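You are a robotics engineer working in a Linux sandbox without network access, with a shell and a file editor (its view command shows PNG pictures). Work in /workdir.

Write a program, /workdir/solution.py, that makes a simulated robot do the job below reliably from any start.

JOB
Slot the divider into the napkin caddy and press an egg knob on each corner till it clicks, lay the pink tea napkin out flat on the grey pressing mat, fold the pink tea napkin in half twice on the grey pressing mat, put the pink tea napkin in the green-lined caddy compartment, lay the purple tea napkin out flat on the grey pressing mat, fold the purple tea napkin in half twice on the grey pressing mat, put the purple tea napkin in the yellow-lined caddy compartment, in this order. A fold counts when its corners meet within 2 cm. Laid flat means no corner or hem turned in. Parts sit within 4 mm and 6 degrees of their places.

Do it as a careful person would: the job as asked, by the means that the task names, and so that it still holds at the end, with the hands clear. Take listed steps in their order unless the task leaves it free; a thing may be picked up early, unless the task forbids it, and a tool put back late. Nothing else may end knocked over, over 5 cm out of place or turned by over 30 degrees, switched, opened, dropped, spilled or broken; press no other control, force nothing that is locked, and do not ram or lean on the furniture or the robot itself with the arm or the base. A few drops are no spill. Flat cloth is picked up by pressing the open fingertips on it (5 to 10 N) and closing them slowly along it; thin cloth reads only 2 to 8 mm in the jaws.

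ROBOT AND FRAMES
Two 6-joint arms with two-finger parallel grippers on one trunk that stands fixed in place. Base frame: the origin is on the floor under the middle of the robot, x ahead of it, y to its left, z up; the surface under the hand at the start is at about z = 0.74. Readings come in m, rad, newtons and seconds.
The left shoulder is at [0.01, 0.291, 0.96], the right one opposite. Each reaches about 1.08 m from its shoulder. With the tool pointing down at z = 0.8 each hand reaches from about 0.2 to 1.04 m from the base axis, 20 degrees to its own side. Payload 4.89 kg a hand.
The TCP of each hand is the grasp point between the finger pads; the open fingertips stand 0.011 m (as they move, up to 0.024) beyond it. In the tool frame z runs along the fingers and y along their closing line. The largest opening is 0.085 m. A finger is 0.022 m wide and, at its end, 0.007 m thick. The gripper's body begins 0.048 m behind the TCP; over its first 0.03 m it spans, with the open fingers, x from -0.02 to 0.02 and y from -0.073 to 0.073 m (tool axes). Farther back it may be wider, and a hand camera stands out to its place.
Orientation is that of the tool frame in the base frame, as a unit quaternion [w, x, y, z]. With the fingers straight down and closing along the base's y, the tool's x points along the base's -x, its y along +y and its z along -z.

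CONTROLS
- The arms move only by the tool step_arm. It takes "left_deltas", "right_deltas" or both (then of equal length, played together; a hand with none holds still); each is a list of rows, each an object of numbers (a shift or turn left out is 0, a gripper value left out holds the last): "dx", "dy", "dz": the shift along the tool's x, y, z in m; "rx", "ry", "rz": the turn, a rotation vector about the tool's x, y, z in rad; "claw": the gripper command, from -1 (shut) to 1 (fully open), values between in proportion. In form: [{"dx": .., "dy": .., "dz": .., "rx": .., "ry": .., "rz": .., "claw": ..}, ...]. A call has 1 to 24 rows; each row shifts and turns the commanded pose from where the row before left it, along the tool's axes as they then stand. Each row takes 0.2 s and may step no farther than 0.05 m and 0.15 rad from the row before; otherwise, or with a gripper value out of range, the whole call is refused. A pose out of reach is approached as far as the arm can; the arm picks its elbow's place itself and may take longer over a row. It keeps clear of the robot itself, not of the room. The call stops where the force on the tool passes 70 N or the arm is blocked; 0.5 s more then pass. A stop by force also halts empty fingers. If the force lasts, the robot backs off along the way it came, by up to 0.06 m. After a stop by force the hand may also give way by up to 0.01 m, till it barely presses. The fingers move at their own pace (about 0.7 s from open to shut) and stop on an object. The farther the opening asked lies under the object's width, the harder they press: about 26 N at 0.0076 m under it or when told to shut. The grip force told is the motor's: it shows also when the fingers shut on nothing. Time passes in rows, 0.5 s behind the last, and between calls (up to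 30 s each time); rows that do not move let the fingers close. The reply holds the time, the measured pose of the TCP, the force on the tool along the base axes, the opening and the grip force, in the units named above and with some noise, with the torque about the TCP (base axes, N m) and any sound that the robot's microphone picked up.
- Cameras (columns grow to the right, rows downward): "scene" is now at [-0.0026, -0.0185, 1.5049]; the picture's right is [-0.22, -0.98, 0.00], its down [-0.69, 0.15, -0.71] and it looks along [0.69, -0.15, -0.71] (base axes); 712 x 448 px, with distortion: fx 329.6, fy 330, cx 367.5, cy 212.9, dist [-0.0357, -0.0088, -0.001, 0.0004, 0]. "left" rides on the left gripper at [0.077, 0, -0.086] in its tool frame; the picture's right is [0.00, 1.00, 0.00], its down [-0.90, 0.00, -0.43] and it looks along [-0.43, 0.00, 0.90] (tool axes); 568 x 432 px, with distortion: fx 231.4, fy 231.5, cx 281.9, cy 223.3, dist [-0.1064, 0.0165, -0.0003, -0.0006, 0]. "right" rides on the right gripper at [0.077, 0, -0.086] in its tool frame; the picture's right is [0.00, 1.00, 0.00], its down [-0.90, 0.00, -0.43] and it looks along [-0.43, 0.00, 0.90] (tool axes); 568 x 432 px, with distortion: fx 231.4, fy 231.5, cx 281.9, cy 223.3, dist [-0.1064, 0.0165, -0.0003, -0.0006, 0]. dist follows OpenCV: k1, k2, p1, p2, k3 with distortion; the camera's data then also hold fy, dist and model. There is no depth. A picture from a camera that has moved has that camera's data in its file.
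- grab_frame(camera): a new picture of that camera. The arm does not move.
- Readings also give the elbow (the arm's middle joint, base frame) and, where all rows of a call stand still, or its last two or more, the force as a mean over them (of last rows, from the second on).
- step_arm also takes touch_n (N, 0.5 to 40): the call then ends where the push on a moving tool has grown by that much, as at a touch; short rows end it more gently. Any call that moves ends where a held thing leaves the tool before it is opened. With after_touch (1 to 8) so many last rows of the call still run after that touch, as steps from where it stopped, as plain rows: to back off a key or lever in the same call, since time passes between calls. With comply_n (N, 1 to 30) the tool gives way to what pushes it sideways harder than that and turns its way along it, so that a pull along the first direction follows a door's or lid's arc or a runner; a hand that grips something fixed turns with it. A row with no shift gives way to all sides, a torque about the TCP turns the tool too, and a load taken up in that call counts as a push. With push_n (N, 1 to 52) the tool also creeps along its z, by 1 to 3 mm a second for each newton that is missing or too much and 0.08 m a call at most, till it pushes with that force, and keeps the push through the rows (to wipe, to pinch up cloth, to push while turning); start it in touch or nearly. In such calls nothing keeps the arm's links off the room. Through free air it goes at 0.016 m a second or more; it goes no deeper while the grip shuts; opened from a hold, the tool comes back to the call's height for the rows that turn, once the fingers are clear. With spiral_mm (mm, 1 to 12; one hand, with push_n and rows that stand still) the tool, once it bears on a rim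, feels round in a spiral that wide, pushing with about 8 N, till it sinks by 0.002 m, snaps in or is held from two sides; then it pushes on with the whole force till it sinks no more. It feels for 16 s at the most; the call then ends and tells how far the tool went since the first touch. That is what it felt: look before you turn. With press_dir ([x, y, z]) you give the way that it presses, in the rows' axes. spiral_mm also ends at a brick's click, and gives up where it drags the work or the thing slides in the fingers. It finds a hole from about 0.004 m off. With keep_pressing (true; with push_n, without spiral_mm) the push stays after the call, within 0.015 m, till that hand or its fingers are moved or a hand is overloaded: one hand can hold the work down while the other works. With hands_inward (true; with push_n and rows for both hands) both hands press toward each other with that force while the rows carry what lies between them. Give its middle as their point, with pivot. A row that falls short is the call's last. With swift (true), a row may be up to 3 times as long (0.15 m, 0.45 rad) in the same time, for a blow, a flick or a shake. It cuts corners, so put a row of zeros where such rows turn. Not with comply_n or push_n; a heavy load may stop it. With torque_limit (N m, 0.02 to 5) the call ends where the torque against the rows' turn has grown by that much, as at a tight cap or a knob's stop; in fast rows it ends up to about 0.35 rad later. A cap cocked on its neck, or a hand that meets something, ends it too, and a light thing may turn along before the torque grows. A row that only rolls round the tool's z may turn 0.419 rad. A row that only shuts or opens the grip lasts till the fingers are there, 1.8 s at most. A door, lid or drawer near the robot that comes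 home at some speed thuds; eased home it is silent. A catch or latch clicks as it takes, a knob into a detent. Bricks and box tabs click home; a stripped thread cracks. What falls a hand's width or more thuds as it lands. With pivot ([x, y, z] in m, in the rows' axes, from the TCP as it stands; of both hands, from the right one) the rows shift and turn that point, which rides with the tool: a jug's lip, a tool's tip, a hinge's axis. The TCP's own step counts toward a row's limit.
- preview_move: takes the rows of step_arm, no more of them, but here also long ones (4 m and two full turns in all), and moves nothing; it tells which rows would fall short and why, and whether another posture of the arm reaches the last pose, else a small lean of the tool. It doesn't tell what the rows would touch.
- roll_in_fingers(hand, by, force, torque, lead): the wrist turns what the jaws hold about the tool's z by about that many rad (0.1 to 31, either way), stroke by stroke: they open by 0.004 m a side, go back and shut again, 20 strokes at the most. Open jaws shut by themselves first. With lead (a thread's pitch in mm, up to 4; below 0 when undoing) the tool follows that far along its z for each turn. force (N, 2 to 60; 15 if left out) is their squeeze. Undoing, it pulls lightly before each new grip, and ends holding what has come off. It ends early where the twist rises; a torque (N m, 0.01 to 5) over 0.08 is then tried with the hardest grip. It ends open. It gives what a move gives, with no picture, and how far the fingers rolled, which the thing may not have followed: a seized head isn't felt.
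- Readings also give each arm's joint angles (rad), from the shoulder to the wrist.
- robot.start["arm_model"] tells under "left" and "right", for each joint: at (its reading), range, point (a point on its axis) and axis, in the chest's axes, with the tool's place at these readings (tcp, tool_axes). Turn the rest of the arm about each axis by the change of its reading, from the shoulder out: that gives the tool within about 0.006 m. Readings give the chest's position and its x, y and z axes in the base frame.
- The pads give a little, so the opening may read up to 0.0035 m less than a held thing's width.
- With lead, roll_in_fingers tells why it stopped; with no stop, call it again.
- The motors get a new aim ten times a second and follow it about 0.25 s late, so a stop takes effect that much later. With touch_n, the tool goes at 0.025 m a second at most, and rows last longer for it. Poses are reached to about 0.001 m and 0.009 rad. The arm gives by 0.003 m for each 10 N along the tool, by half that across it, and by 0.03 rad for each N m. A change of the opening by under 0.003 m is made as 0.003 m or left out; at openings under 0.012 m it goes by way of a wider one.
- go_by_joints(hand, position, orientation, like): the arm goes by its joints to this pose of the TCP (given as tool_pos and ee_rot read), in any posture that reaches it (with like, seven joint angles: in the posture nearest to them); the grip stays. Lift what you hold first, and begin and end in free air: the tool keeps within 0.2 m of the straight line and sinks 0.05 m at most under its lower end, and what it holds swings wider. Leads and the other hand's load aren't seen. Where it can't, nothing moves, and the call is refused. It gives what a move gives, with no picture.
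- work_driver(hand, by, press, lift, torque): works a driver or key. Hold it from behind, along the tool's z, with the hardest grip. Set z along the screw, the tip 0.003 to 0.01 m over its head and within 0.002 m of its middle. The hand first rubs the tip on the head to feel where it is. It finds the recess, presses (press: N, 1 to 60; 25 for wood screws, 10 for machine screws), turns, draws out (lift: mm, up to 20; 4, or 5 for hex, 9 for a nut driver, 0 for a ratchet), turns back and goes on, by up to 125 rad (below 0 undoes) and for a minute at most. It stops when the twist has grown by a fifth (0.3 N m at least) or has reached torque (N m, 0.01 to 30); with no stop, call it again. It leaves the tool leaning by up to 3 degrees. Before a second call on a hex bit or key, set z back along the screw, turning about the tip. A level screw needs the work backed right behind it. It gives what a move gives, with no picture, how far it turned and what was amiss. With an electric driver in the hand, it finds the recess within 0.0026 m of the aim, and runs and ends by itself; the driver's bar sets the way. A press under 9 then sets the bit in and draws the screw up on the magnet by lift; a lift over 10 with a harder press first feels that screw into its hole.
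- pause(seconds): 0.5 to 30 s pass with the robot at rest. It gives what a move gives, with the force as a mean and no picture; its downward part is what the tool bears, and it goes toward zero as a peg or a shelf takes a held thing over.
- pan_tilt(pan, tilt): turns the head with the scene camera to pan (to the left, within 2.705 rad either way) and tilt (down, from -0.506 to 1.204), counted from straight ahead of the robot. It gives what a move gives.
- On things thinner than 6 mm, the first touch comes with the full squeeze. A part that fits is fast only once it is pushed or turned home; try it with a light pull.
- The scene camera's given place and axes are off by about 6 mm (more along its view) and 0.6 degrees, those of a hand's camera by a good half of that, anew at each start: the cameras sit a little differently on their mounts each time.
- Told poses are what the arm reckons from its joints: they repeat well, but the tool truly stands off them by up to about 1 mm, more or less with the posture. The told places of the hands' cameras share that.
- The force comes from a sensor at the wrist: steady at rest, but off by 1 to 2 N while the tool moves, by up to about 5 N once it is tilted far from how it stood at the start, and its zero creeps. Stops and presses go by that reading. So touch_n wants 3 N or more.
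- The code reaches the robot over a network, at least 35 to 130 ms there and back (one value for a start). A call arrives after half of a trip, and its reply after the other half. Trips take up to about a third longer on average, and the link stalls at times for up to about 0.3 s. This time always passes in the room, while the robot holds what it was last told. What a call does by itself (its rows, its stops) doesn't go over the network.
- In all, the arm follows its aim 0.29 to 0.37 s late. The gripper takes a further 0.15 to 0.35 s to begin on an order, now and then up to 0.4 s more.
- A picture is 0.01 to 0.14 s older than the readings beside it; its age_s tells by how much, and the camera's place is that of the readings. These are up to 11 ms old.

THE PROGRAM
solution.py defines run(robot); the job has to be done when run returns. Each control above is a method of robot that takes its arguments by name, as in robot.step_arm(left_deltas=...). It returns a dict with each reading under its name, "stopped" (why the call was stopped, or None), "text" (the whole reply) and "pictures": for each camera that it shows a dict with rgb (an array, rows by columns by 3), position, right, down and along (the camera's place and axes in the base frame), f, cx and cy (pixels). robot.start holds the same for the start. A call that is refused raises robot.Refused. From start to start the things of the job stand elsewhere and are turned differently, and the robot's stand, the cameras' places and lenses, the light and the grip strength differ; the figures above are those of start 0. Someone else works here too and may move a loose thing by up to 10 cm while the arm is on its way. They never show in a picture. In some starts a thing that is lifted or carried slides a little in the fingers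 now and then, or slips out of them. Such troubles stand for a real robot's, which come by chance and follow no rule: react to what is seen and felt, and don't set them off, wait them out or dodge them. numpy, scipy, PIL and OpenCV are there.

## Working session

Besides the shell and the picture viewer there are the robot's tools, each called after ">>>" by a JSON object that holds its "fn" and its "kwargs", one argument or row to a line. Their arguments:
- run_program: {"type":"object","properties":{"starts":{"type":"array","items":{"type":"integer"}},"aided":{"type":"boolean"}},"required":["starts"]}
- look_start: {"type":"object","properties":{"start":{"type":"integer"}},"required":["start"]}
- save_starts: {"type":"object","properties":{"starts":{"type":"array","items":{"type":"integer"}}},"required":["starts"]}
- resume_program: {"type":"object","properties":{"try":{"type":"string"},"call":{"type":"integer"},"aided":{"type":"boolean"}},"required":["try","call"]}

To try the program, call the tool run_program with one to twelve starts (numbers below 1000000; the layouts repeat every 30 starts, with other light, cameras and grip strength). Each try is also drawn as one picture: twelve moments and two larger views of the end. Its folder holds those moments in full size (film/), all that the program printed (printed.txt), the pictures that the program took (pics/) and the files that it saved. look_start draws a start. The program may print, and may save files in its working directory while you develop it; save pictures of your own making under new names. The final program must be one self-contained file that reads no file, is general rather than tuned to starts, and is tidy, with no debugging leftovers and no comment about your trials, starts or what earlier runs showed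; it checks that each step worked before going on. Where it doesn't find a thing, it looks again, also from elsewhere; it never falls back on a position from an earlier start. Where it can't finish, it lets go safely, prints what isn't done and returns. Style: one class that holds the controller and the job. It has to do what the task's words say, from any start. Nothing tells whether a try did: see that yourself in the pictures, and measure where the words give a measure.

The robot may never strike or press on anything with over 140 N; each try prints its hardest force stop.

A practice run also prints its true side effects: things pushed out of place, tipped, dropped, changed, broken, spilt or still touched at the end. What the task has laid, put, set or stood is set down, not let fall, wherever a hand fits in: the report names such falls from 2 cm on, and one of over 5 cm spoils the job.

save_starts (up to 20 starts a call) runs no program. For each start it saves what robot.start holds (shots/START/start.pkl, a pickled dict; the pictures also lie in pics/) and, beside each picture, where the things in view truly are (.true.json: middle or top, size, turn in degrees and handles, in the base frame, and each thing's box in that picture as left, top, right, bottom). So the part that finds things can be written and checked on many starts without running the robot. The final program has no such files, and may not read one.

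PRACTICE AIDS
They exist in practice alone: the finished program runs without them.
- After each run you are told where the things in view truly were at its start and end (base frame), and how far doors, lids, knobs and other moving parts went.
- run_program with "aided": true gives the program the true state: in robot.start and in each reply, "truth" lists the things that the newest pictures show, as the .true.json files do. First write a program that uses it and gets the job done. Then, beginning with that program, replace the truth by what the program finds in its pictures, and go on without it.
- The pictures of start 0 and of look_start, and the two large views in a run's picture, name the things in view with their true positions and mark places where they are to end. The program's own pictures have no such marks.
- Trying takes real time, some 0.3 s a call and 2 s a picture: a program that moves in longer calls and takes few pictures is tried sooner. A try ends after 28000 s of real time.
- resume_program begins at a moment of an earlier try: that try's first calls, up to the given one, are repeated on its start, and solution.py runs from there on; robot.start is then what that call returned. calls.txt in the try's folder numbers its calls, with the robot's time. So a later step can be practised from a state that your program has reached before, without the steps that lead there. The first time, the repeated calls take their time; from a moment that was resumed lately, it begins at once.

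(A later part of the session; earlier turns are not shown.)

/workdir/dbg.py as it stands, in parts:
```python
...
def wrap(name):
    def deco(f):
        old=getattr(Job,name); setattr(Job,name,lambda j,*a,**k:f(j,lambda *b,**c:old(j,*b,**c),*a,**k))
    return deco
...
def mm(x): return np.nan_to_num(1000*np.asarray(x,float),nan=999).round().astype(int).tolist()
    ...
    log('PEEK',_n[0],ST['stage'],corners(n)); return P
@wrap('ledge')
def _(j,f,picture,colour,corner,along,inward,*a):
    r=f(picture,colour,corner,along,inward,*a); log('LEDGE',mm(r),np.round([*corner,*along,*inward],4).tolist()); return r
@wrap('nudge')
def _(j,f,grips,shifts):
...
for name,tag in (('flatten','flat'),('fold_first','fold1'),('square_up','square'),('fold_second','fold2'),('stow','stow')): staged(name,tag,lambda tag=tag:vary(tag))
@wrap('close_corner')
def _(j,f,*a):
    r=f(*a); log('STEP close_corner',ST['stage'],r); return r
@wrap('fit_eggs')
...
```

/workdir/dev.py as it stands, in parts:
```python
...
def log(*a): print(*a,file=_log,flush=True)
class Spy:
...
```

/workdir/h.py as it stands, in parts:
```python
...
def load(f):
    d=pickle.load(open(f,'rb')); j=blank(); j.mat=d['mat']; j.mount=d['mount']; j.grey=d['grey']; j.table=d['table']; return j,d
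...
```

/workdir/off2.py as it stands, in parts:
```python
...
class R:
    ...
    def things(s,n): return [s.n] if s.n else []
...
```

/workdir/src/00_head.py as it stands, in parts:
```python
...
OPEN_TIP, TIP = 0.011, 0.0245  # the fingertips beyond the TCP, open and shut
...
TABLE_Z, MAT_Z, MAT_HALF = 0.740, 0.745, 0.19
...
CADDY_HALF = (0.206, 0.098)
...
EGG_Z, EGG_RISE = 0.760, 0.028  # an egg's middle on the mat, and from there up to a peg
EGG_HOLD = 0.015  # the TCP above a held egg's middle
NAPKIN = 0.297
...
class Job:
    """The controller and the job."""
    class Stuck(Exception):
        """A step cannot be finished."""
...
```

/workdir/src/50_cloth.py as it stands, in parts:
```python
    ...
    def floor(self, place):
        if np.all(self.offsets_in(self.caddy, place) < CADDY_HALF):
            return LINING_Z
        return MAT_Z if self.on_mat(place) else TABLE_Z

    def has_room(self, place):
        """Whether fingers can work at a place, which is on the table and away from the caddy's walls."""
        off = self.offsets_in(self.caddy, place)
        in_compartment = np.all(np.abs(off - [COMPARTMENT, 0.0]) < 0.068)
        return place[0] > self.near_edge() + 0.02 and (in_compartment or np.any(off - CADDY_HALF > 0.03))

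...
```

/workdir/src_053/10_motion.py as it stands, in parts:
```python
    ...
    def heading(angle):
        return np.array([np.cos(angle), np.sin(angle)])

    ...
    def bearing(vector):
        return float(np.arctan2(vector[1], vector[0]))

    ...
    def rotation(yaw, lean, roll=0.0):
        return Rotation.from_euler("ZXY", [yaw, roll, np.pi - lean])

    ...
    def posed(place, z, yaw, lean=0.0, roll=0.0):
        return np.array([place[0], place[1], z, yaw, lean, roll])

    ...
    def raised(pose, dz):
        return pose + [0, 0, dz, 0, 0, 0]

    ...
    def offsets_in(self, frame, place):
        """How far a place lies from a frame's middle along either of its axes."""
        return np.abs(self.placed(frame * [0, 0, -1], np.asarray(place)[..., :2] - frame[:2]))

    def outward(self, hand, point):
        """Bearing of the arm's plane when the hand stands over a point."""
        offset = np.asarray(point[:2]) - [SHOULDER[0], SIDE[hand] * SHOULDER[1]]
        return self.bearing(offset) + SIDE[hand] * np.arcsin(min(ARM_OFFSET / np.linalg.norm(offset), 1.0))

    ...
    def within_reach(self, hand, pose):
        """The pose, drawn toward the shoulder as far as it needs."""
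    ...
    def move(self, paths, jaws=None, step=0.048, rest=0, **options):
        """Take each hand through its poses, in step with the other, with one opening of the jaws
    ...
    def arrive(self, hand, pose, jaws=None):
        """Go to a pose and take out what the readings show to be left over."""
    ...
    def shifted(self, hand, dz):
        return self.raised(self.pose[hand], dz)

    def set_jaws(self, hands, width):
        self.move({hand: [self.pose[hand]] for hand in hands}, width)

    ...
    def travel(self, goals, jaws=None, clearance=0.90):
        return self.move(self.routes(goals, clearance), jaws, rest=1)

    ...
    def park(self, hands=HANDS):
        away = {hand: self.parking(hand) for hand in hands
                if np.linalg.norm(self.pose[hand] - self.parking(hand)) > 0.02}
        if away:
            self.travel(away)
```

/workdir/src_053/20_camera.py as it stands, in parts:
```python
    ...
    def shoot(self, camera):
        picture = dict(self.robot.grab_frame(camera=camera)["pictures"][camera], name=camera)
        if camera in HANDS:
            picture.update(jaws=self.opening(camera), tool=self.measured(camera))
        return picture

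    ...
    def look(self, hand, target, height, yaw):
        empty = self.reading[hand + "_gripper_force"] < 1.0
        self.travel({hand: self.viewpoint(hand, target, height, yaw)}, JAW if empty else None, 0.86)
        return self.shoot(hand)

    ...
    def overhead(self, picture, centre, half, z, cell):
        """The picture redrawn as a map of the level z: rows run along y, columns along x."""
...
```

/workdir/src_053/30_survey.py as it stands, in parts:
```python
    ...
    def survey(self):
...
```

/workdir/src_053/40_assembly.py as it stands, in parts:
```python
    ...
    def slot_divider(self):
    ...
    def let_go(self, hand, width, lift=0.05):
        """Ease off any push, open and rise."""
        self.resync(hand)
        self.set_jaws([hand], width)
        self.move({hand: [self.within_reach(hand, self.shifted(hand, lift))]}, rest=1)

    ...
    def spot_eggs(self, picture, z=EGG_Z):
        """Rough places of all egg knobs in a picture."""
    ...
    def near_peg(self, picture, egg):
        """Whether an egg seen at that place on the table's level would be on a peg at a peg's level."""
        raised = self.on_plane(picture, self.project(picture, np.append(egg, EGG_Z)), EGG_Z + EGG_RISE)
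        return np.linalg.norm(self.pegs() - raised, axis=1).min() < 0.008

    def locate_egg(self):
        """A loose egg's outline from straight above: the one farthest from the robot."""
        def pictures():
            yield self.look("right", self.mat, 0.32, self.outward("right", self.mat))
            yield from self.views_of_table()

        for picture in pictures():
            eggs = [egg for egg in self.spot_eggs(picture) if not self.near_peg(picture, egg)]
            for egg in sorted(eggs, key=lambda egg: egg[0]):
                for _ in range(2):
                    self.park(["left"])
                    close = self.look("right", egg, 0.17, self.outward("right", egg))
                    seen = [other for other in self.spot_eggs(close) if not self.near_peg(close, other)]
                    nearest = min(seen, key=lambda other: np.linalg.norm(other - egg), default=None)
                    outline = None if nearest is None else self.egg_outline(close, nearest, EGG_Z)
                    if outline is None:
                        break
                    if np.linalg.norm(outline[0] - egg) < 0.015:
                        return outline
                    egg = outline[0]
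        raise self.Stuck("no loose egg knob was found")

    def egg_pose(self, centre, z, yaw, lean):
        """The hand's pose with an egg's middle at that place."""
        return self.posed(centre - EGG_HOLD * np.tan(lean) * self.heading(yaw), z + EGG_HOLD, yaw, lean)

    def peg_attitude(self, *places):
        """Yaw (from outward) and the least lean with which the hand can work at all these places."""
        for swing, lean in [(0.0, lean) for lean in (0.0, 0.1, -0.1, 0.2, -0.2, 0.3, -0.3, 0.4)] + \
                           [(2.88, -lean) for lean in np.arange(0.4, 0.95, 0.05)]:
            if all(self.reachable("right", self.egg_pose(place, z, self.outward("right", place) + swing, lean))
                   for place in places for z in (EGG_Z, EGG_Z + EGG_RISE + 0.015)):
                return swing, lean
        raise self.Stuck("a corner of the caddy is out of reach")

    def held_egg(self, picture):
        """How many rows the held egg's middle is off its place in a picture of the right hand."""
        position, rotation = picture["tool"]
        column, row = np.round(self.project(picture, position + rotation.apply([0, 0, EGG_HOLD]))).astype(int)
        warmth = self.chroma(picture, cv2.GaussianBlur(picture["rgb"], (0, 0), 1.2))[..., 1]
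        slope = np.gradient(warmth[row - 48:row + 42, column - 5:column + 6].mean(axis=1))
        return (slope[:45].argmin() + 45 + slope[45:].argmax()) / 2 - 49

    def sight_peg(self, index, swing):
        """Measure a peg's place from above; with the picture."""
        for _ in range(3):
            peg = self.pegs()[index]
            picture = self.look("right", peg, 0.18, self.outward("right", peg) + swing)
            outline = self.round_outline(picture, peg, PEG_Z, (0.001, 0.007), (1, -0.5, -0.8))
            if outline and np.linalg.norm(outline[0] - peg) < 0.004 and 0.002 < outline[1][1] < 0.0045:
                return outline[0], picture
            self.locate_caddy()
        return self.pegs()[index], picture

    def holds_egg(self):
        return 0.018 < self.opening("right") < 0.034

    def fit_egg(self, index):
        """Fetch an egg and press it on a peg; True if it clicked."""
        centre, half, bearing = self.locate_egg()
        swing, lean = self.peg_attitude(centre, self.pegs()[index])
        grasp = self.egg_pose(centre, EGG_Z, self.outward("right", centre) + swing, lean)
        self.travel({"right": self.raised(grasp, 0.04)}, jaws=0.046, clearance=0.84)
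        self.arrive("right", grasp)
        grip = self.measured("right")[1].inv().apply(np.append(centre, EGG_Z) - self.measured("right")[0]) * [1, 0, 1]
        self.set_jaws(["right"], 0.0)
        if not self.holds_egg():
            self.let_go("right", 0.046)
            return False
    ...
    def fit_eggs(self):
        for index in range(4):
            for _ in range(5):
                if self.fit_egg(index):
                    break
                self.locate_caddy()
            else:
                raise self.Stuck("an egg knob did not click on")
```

View /workdir/tmp/m.png

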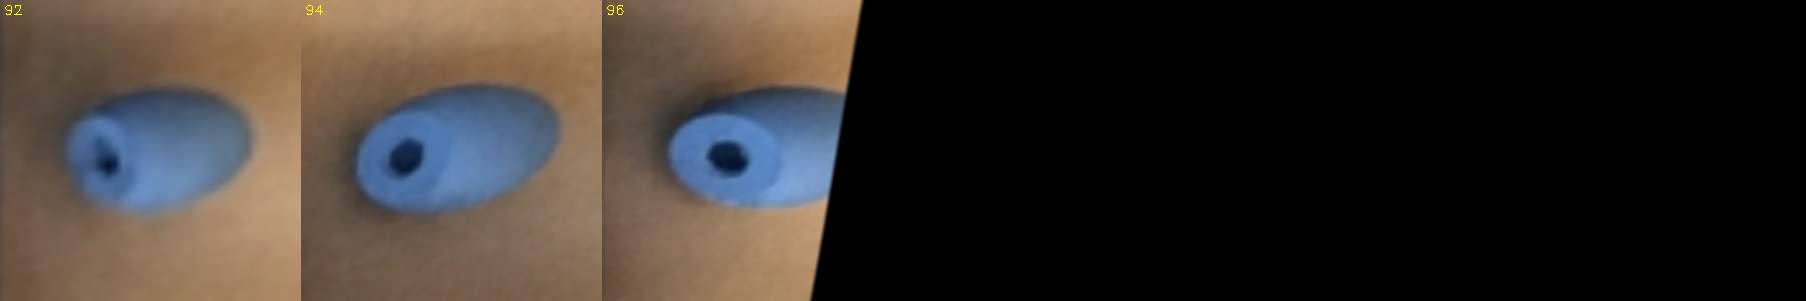

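```bash
cd /workdir && grep -h '^egg' runs/05[34]_start*/log.txt runs/04[5-7]_start*/log.txt | python3 -c "
import sys,re,numpy as np
H=np.array([list(map(float,re.findall(r'\[([^\]]*)\]',l)[1].split())) for l in sys.stdin]); d=np.sort(H[:,0]-H[:,1]); print(len(d),(1000*d[-12:]).round(1),np.percentile(H[:,1],[0,50,100]))"; python3 - <<'E'
import json,glob,numpy as np
for f in sorted(glob.glob('/workdir/runs/053_start84/pics/*_right.json'))[8:24]:
    d=json.load(open(f)); print(f[-14:-11],np.round(d['position'],3))
E
sed -n 56,122p src/30_survey.py
```

```text
227 [0.6 0.6 0.6 0.8 0.8 0.8 4.3 4.6 4.9 5.1 5.1 6.2] [0.0119 0.0125 0.0126]
056 [ 0.654 -0.156  1.065]
059 [ 0.579 -0.278  0.915]
069 [ 0.91  -0.45   0.926]
082 [ 0.882 -0.448  0.919]
092 [ 0.654 -0.156  1.066]
094 [ 0.607 -0.2    0.915]
096 [ 0.665 -0.165  0.915]
099 [ 0.667 -0.368  0.915]
107 [ 0.765 -0.553  1.045]
110 [ 0.652 -0.156  1.064]
112 [ 0.67  -0.364  0.914]
121 [ 0.594 -0.363  0.936]
123 [ 0.766 -0.552  1.045]
126 [ 0.9   -0.606  0.925]
128 [ 0.766 -0.553  1.044]
130 [ 0.9   -0.605  0.924]
    def survey(self):
        self.park()
        pan, tilt = self.reading["head pan, tilt"]
        for turn in (0.0, 0.3, -0.3):
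            if turn:
                self.reading = self.robot.pan_tilt(pan=pan + turn, tilt=tilt)
            pictures = [self.shoot("scene")]
            self.mat = self.spot_mat(pictures[0])
            if self.mat is None:
                continue
            self.table = self.spot_table(pictures[0])
            for hand in HANDS:
                for swing, height in ((1.5, 0.38), (0.0, 0.30), (-1.5, 0.38)):
                    yaw = self.outward(hand, self.mat) - SIDE[hand] * swing
                    pictures.append(self.look(hand, self.mat, height, yaw))
                self.park([hand])
            if self.calibrate(pictures):
                self.table = self.spot_table(pictures[0])
                return
        raise self.Stuck("the pressing mat was not found")

    def spot_caddy(self, picture):
        """The caddy's rough frame, with x toward the green lining, which a napkin may cover."""
        view = self.table_view(picture, LINING_Z + 0.01, 0.004)
        on_table = self.inside(view, self.table)
        green, yellow = (view["xy"][max(self.blobs(view, self.coloured(view, colour) & on_table, 0.006, 0.015),
                                        key=np.sum, default=np.zeros_like(on_table))] for colour in ("green", "yellow"))
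        if len(yellow) and self.caddy is not None and len(green) < 0.7 * len(yellow):
            centre, _, bearing = self.box(yellow)
            yaw = self.caddy[2] + self.wrap(bearing - self.caddy[2], np.pi / 2)
            return np.append(centre + COMPARTMENT * self.heading(yaw), yaw)
        if not (len(green) and len(yellow)):
            return None
        green, yellow = green.mean(axis=0), yellow.mean(axis=0)
        return np.append((green + yellow) / 2, self.bearing(green - yellow))

    def views_of_table(self):
        """Pictures that cover the table between them, taken one by one as they are asked for."""
        self.park()
        yield self.shoot("scene")
        for hand, aside in (("right", 0.0), ("right", -0.36), ("left", 0.34)):
            self.park([other for other in HANDS if other != hand])
            for ahead in (0.0, 0.22):
                target = self.mat[:2] + [ahead, aside]
                yield self.look(hand, target, 0.38, self.outward(hand, target))

    def locate_caddy(self):
        """Measure the caddy's frame from above, wherever it is now; returns the picture."""
        def guesses():
            if self.caddy is not None:
                yield self.caddy
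            yield from map(self.spot_caddy, self.views_of_table())

        for guess in guesses():
            for _ in range(0 if guess is None else 2):
                self.park(["left"])
                picture = self.look("right", guess, 0.30, self.wrap(guess[2], np.pi) + np.pi / 2)
                rough = self.spot_caddy(picture)
                if rough is None:
                    break
                frame, marks = self.fit([picture], rough, self.caddy_edges(), (0.025, 0.01, 0.005))
                if marks > 130 and np.linalg.norm(frame[:2] - guess[:2]) < 0.04:
                    self.caddy = frame
                    return picture
                guess = rough
        raise self.Stuck("the caddy was not found")
```

```bash
cd /workdir && python3 - <<'E'
p='src/40_assembly.py'; s=open(p).read()
s=s.replace('''        """A loose egg's outline from straight above: the one farthest from the robot."""''','''        """A loose egg's outline from straight above: the nearest one that stands, else one that lies."""''')
s=s.replace('''            eggs = [egg for egg in self.spot_eggs(picture) if not self.near_peg(picture, egg)]
''','''            eggs, lying = [egg for egg in self.spot_eggs(picture) if not self.near_peg(picture, egg)], None
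''')
s=s.replace('''                    if np.linalg.norm(outline[0] - egg) < 0.015:
                        return outline
                    egg = outline[0]
        raise self.Stuck("no loose egg knob was found")
''','''                    if np.linalg.norm(outline[0] - egg) < 0.015:
                        if not self.lies(outline):
                            return outline
                        lying = outline
                        break
                    egg = outline[0]
            if lying:
                return lying
        raise self.Stuck("no loose egg knob was found")

    @staticmethod
    def lies(outline):
        return outline[1][0] - outline[1][1] > 0.002

    def socket_depth(self, centre, way):
        """How dark a hole shows at one end of an egg that lies on the mat, seen aslant."""
        plane = self.outward("right", centre)
        picture = self.look("right", centre + 0.11 * way, 0.16, plane + self.wrap(self.bearing(way) + np.pi / 2 - plane, np.pi))
        view = self.overhead(picture, centre + 0.0155 * way, 0.015, MAT_Z + EGG_RADIUS, 0.0005)
        blue = cv2.GaussianBlur(view["rgb"][..., 2].astype(np.float32), (0, 0), 1.5)
        holes = cv2.morphologyEx(blue, cv2.MORPH_BLACKHAT, np.ones((21, 21), np.uint8))
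        return holes[18:-18, 18:-18].max() / blue.max()

    def waist_pose(self, place, yaw, lean):
        """The hand's pose with the very tips of the fingers at the waist of an egg that rests at a place."""
        pose = self.posed(place, self.floor(place) + EGG_RADIUS, yaw, lean)
        pose[:3] -= self.rotation(yaw, lean).apply([0, 0, TIP - 0.006])
        return self.within_reach("right", pose)

    def stand_up(self, centre, bearing):
        """Tip a lying egg onto its base; where there is no room for that, first lay it in the middle of the mat."""
        spot = self.mat[:2] - 0.03
        plane = self.outward("right", spot)
        if np.linalg.norm(centre - spot) < 0.08 and abs(self.wrap(bearing - plane, np.pi)) > 0.35:
            base = max(self.heading(bearing), -self.heading(bearing), key=partial(self.socket_depth, centre))
            start = self.waist_pose(centre + 0.003 * base, plane + self.wrap(self.bearing(base) - plane), 0.5)
            end = self.waist_pose(spot, plane, -1.0)
        else:
            along_wall = self.caddy[2] + np.pi / 2 * (abs(self.offsets_in(self.caddy, centre)[1] - CADDY_HALF[1]) < 0.035)
            yaw = plane + self.wrap((bearing if self.has_room(centre) else along_wall) - plane, np.pi)
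            start = self.waist_pose(centre, yaw, 0.0)
            end = self.waist_pose(spot, yaw + self.wrap(plane + 0.8 - bearing, np.pi), 0.0)
        self.travel({"right": self.raised(start, 0.05)}, jaws=0.042, clearance=0.86)
        self.arrive("right", start)
        self.set_jaws(["right"], 0.0)
        if self.holds_egg() and self.travel({"right": self.raised(end, 0.01)}, clearance=0.86):
            self.move({"right": [self.shifted("right", -0.014)]}, touch_n=3.0)
        self.let_go("right", 0.046)
''')
s=s.replace('''        centre, half, bearing = self.locate_egg()
        swing''','''        outline = centre, half, bearing = self.locate_egg()
        if self.lies(outline):
            log('lying', outline)
            self.stand_up(centre, bearing)
            return False
        swing''')
s=s.replace('''            for _ in range(5):
                if self.fit_egg(index):''','''            for _ in range(8):
                if self.fit_egg(index):''')
open(p,'w').write(s)
p='src/00_head.py'; s=open(p).read()
s=s.replace("EGG_HOLD = 0.015 ","EGG_RADIUS = 0.0125\nEGG_HOLD = 0.015 ")
open(p,'w').write(s)
p='dbg.py'; s=open(p).read()
s=s.replace('''@wrap('ledge')
def _(j,f,picture,colour,corner,along,inward,*a):
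    r=f(picture,colour,corner,along,inward,*a); log('LEDGE',mm(r),np.round([*corner,*along,*inward],4).tolist()); return r
''','''@wrap('corner_gaps')
def _(j,f,picture,colour,corner,ways):
    r=f(picture,colour,corner,ways); log('GAPS',mm(r),np.round([*corner,*ways[0],*ways[1]],4).tolist()); return r
@wrap('hem_lines')
def _(j,f,*a):
    r=f(*a)
    if a[-1]<.08: b,u=np.median(np.array(r)[:,np.r_[:9,-9:0]],axis=1); log('HEM',mm(0),mm(b),mm(u))
    return r
@wrap('socket_depth')
def _(j,f,c,w):
    r=f(c,w); log('SOCKET',w,r,[(e['centre'],e.get('tilt')) for e in j.robot.things('egg knob')]); return r
''').replace("@wrap('close_corner')","@wrap('corners_meet')").replace("STEP close_corner","STEP corners_meet")
open(p,'w').write(s)
E
cat > e33.py <<'E'
def run(robot):
    r=Spy(robot); j=Job(r); j.survey(); j.slot_divider(); j.fit_eggs(); j.park(); j.shoot('scene')
E
./build.sh e33.py
```

```text
(no output)
```

```bash
cd /workdir && ls && wc -l src/*.py && cat e33.py && cat build.sh && ls runs | tail -5
```

```text
__pycache__
build.sh
cal.py
cam.py
col.py
dbg.py
dbg_old.py
dev.py
devlib.py
e1.py
e10.py
e11.py
e12.py
e13.py
e14.py
e15.py
e16.py
e17.py
e18.py
e19.py
e2.py
e20.py
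e21.py
e22.py
e23.py
e24.py
e25.py
e26.py
e3.py
e30.py
e31.py
e32.py
e33.py
e4.py
e5.py
e6.py
e7.py
e8.py
e9.py
fake.py
grips.py
h.py
last.sh
lg.sh
lib10.py
lib8.py
lib9.py
log.txt
mkcal.py
mkres.sh
mont.py
off.py
off2.py
pics
res.py
runs
s2.py
s3.py
seq.py
shots
solution.py
src
src_047
src_053
start0
sum.sh
t1.py
t10.py
t11.py
t12.py
t13.py
t14.py
t15.py
t16.py
t17.py
t18.py
t19.py
t2.py
t20.py
t21.py
t22.py
t23.py
t24.py
t25.py
t26.py
t27.py
t28.py
t29.py
t3.py
t30.py
t31.py
t32.py
t33.py
t34.py
t35.py
t36.py
t37.py
t38.py
t39.py
t4.py
t40.py
t41.py
t42.py
t43.py
t44.py
t45.py
t46.py
t5.py
t6.py
t7.py
t8.py
t9.py
tmp
truth.py
   92 src/00_head.py
  199 src/10_motion.py
  213 src/20_camera.py
  122 src/30_survey.py
  301 src/40_assembly.py
  329 src/50_cloth.py
  170 src/60_flatten.py
  215 src/70_fold.py
    3 src/99_run.py
 1644 total
def run(robot):
    r=Spy(robot); j=Job(r); j.survey(); j.slot_divider(); j.fit_eggs(); j.park(); j.shoot('scene')
#!/bin/bash
# build.sh            -> final program ; build.sh exp.py -> dev program
cd /workdir
if [ -z "$1" ]; then cat src/*.py > solution.py; else cat $(ls src/*.py | grep -v 99_run) dev.py dbg.py cal.py "$@" > solution.py; fi
python3 -m py_compile solution.py
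054_start77
054_start79
054_start81
055_start71
056_start71
```

>>> {"fn": "run_program", "kwargs": {
  "starts": [114,144],
  "aided": true
}}

```text
start 114: the program ran to its end; ended at 297 s after 181 calls; force stops 0; side effects: none; picture: runs/057_start114/film.png
truly, at the start (base frame, m): napkin caddy middle [0.766, -0.554, 0.76], turned 92.0 degrees; caddy divider middle [0.702, -0.156, 0.771], turned -79.0 degrees; egg knob middle [0.606, -0.204, 0.76], turned 106.0 degrees; egg knob middle [0.579, -0.28, 0.76], turned -77.0 degrees; egg knob middle [0.762, -0.245, 0.76], turned -38.0 degrees; egg knob middle [0.668, -0.379, 0.751], turned 15.0 degrees; tea napkin middle [0.536, 0.211, 0.758], its own corners [[0.613, 0.267, 0.747], [0.552, 0.209, 0.741], [0.466, 0.124, 0.741], [0.571, 0.193, 0.781]], 18% lying open; grey pressing mat top [0.653, -0.158, 0.745], turned -90.0 degrees; green-lined caddy compartment top [0.862, -0.55, 0.748], turned 92.0 degrees; tea napkin middle [0.798, 0.151, 0.754], its own corners [[0.706, 0.251, 0.744], [0.759, 0.179, 0.743], [0.9, 0.095, 0.741], [0.842, 0.205, 0.757]], 29% lying open; yellow-lined caddy compartment top [0.67, -0.558, 0.748], turned 92.0 degrees
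truly, at the end (base frame, m): napkin caddy middle [0.767, -0.554, 0.76], turned 92.0 degrees; caddy divider middle [0.768, -0.554, 0.778], turned -88.0 degrees; egg knob middle [0.966, -0.63, 0.788], turned 87.0 degrees; egg knob middle [0.96, -0.462, 0.788], turned -82.0 degrees; egg knob middle [0.568, -0.477, 0.788], turned -58.0 degrees; egg knob middle [0.575, -0.645, 0.788], turned -162.0 degrees; tea napkin middle [0.536, 0.211, 0.758], its own corners [[0.613, 0.267, 0.747], [0.552, 0.209, 0.741], [0.466, 0.124, 0.741], [0.571, 0.193, 0.781]], 18% lying open; grey pressing mat top [0.653, -0.158, 0.745], turned -90.0 degrees; green-lined caddy compartment top [0.863, -0.55, 0.748], turned 92.0 degrees; tea napkin middle [0.798, 0.151, 0.754], its own corners [[0.706, 0.251, 0.744], [0.759, 0.179, 0.743], [0.9, 0.095, 0.741], [0.842, 0.205, 0.757]], 29% lying open; yellow-lined caddy compartment top [0.671, -0.557, 0.748], turned 92.0 degrees

start 144: the program ran to its end; ended at 316 s after 186 calls; force stops 0; side effects: none; picture: runs/057_start144/film.png
truly, at the start (base frame, m): napkin caddy middle [0.766, -0.554, 0.76], turned 92.0 degrees; caddy divider middle [0.702, -0.156, 0.771], turned -79.0 degrees; egg knob middle [0.606, -0.204, 0.76], turned 106.0 degrees; egg knob middle [0.579, -0.28, 0.76], turned -77.0 degrees; egg knob middle [0.762, -0.245, 0.76], turned -38.0 degrees; egg knob middle [0.668, -0.379, 0.751], turned 15.0 degrees; tea napkin middle [0.536, 0.211, 0.758], its own corners [[0.613, 0.267, 0.747], [0.552, 0.209, 0.741], [0.466, 0.124, 0.741], [0.571, 0.193, 0.781]], 18% lying open; grey pressing mat top [0.653, -0.158, 0.745], turned -90.0 degrees; green-lined caddy compartment top [0.862, -0.55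, 0.748], turned 92.0 degrees; tea napkin middle [0.798, 0.151, 0.754], its own corners [[0.706, 0.251, 0.744], [0.759, 0.179, 0.743], [0.9, 0.095, 0.741], [0.842, 0.205, 0.757]], 29% lying open; yellow-lined caddy compartment top [0.67, -0.558, 0.748], turned 92.0 degrees
truly, at the end (base frame, m): napkin caddy middle [0.766, -0.554, 0.76], turned 92.0 degrees; caddy divider middle [0.766, -0.554, 0.778], turned -88.0 degrees; egg knob middle [0.965, -0.63, 0.788], turned 78.0 degrees; egg knob middle [0.959, -0.462, 0.788], turned -84.0 degrees; egg knob middle [0.567, -0.477, 0.788], turned -58.0 degrees; egg knob middle [0.574, -0.645, 0.788], turned -161.0 degrees; tea napkin middle [0.536, 0.211, 0.758], its own corners [[0.613, 0.267, 0.747], [0.552, 0.209, 0.741], [0.466, 0.124, 0.741], [0.571, 0.193, 0.781]], 18% lying open; grey pressing mat top [0.653, -0.158, 0.745], turned -90.0 degrees; green-lined caddy compartment top [0.862, -0.55, 0.748], turned 92.0 degrees; tea napkin middle [0.798, 0.151, 0.754], its own corners [[0.706, 0.251, 0.744], [0.759, 0.179, 0.743], [0.9, 0.095, 0.741], [0.842, 0.205, 0.757]], 29% lying open; yellow-lined caddy compartment top [0.67, -0.557, 0.748], turned 92.0 degrees; twig nest middle [0.59, 0.79, 0.747], turned -90.0 degrees
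```

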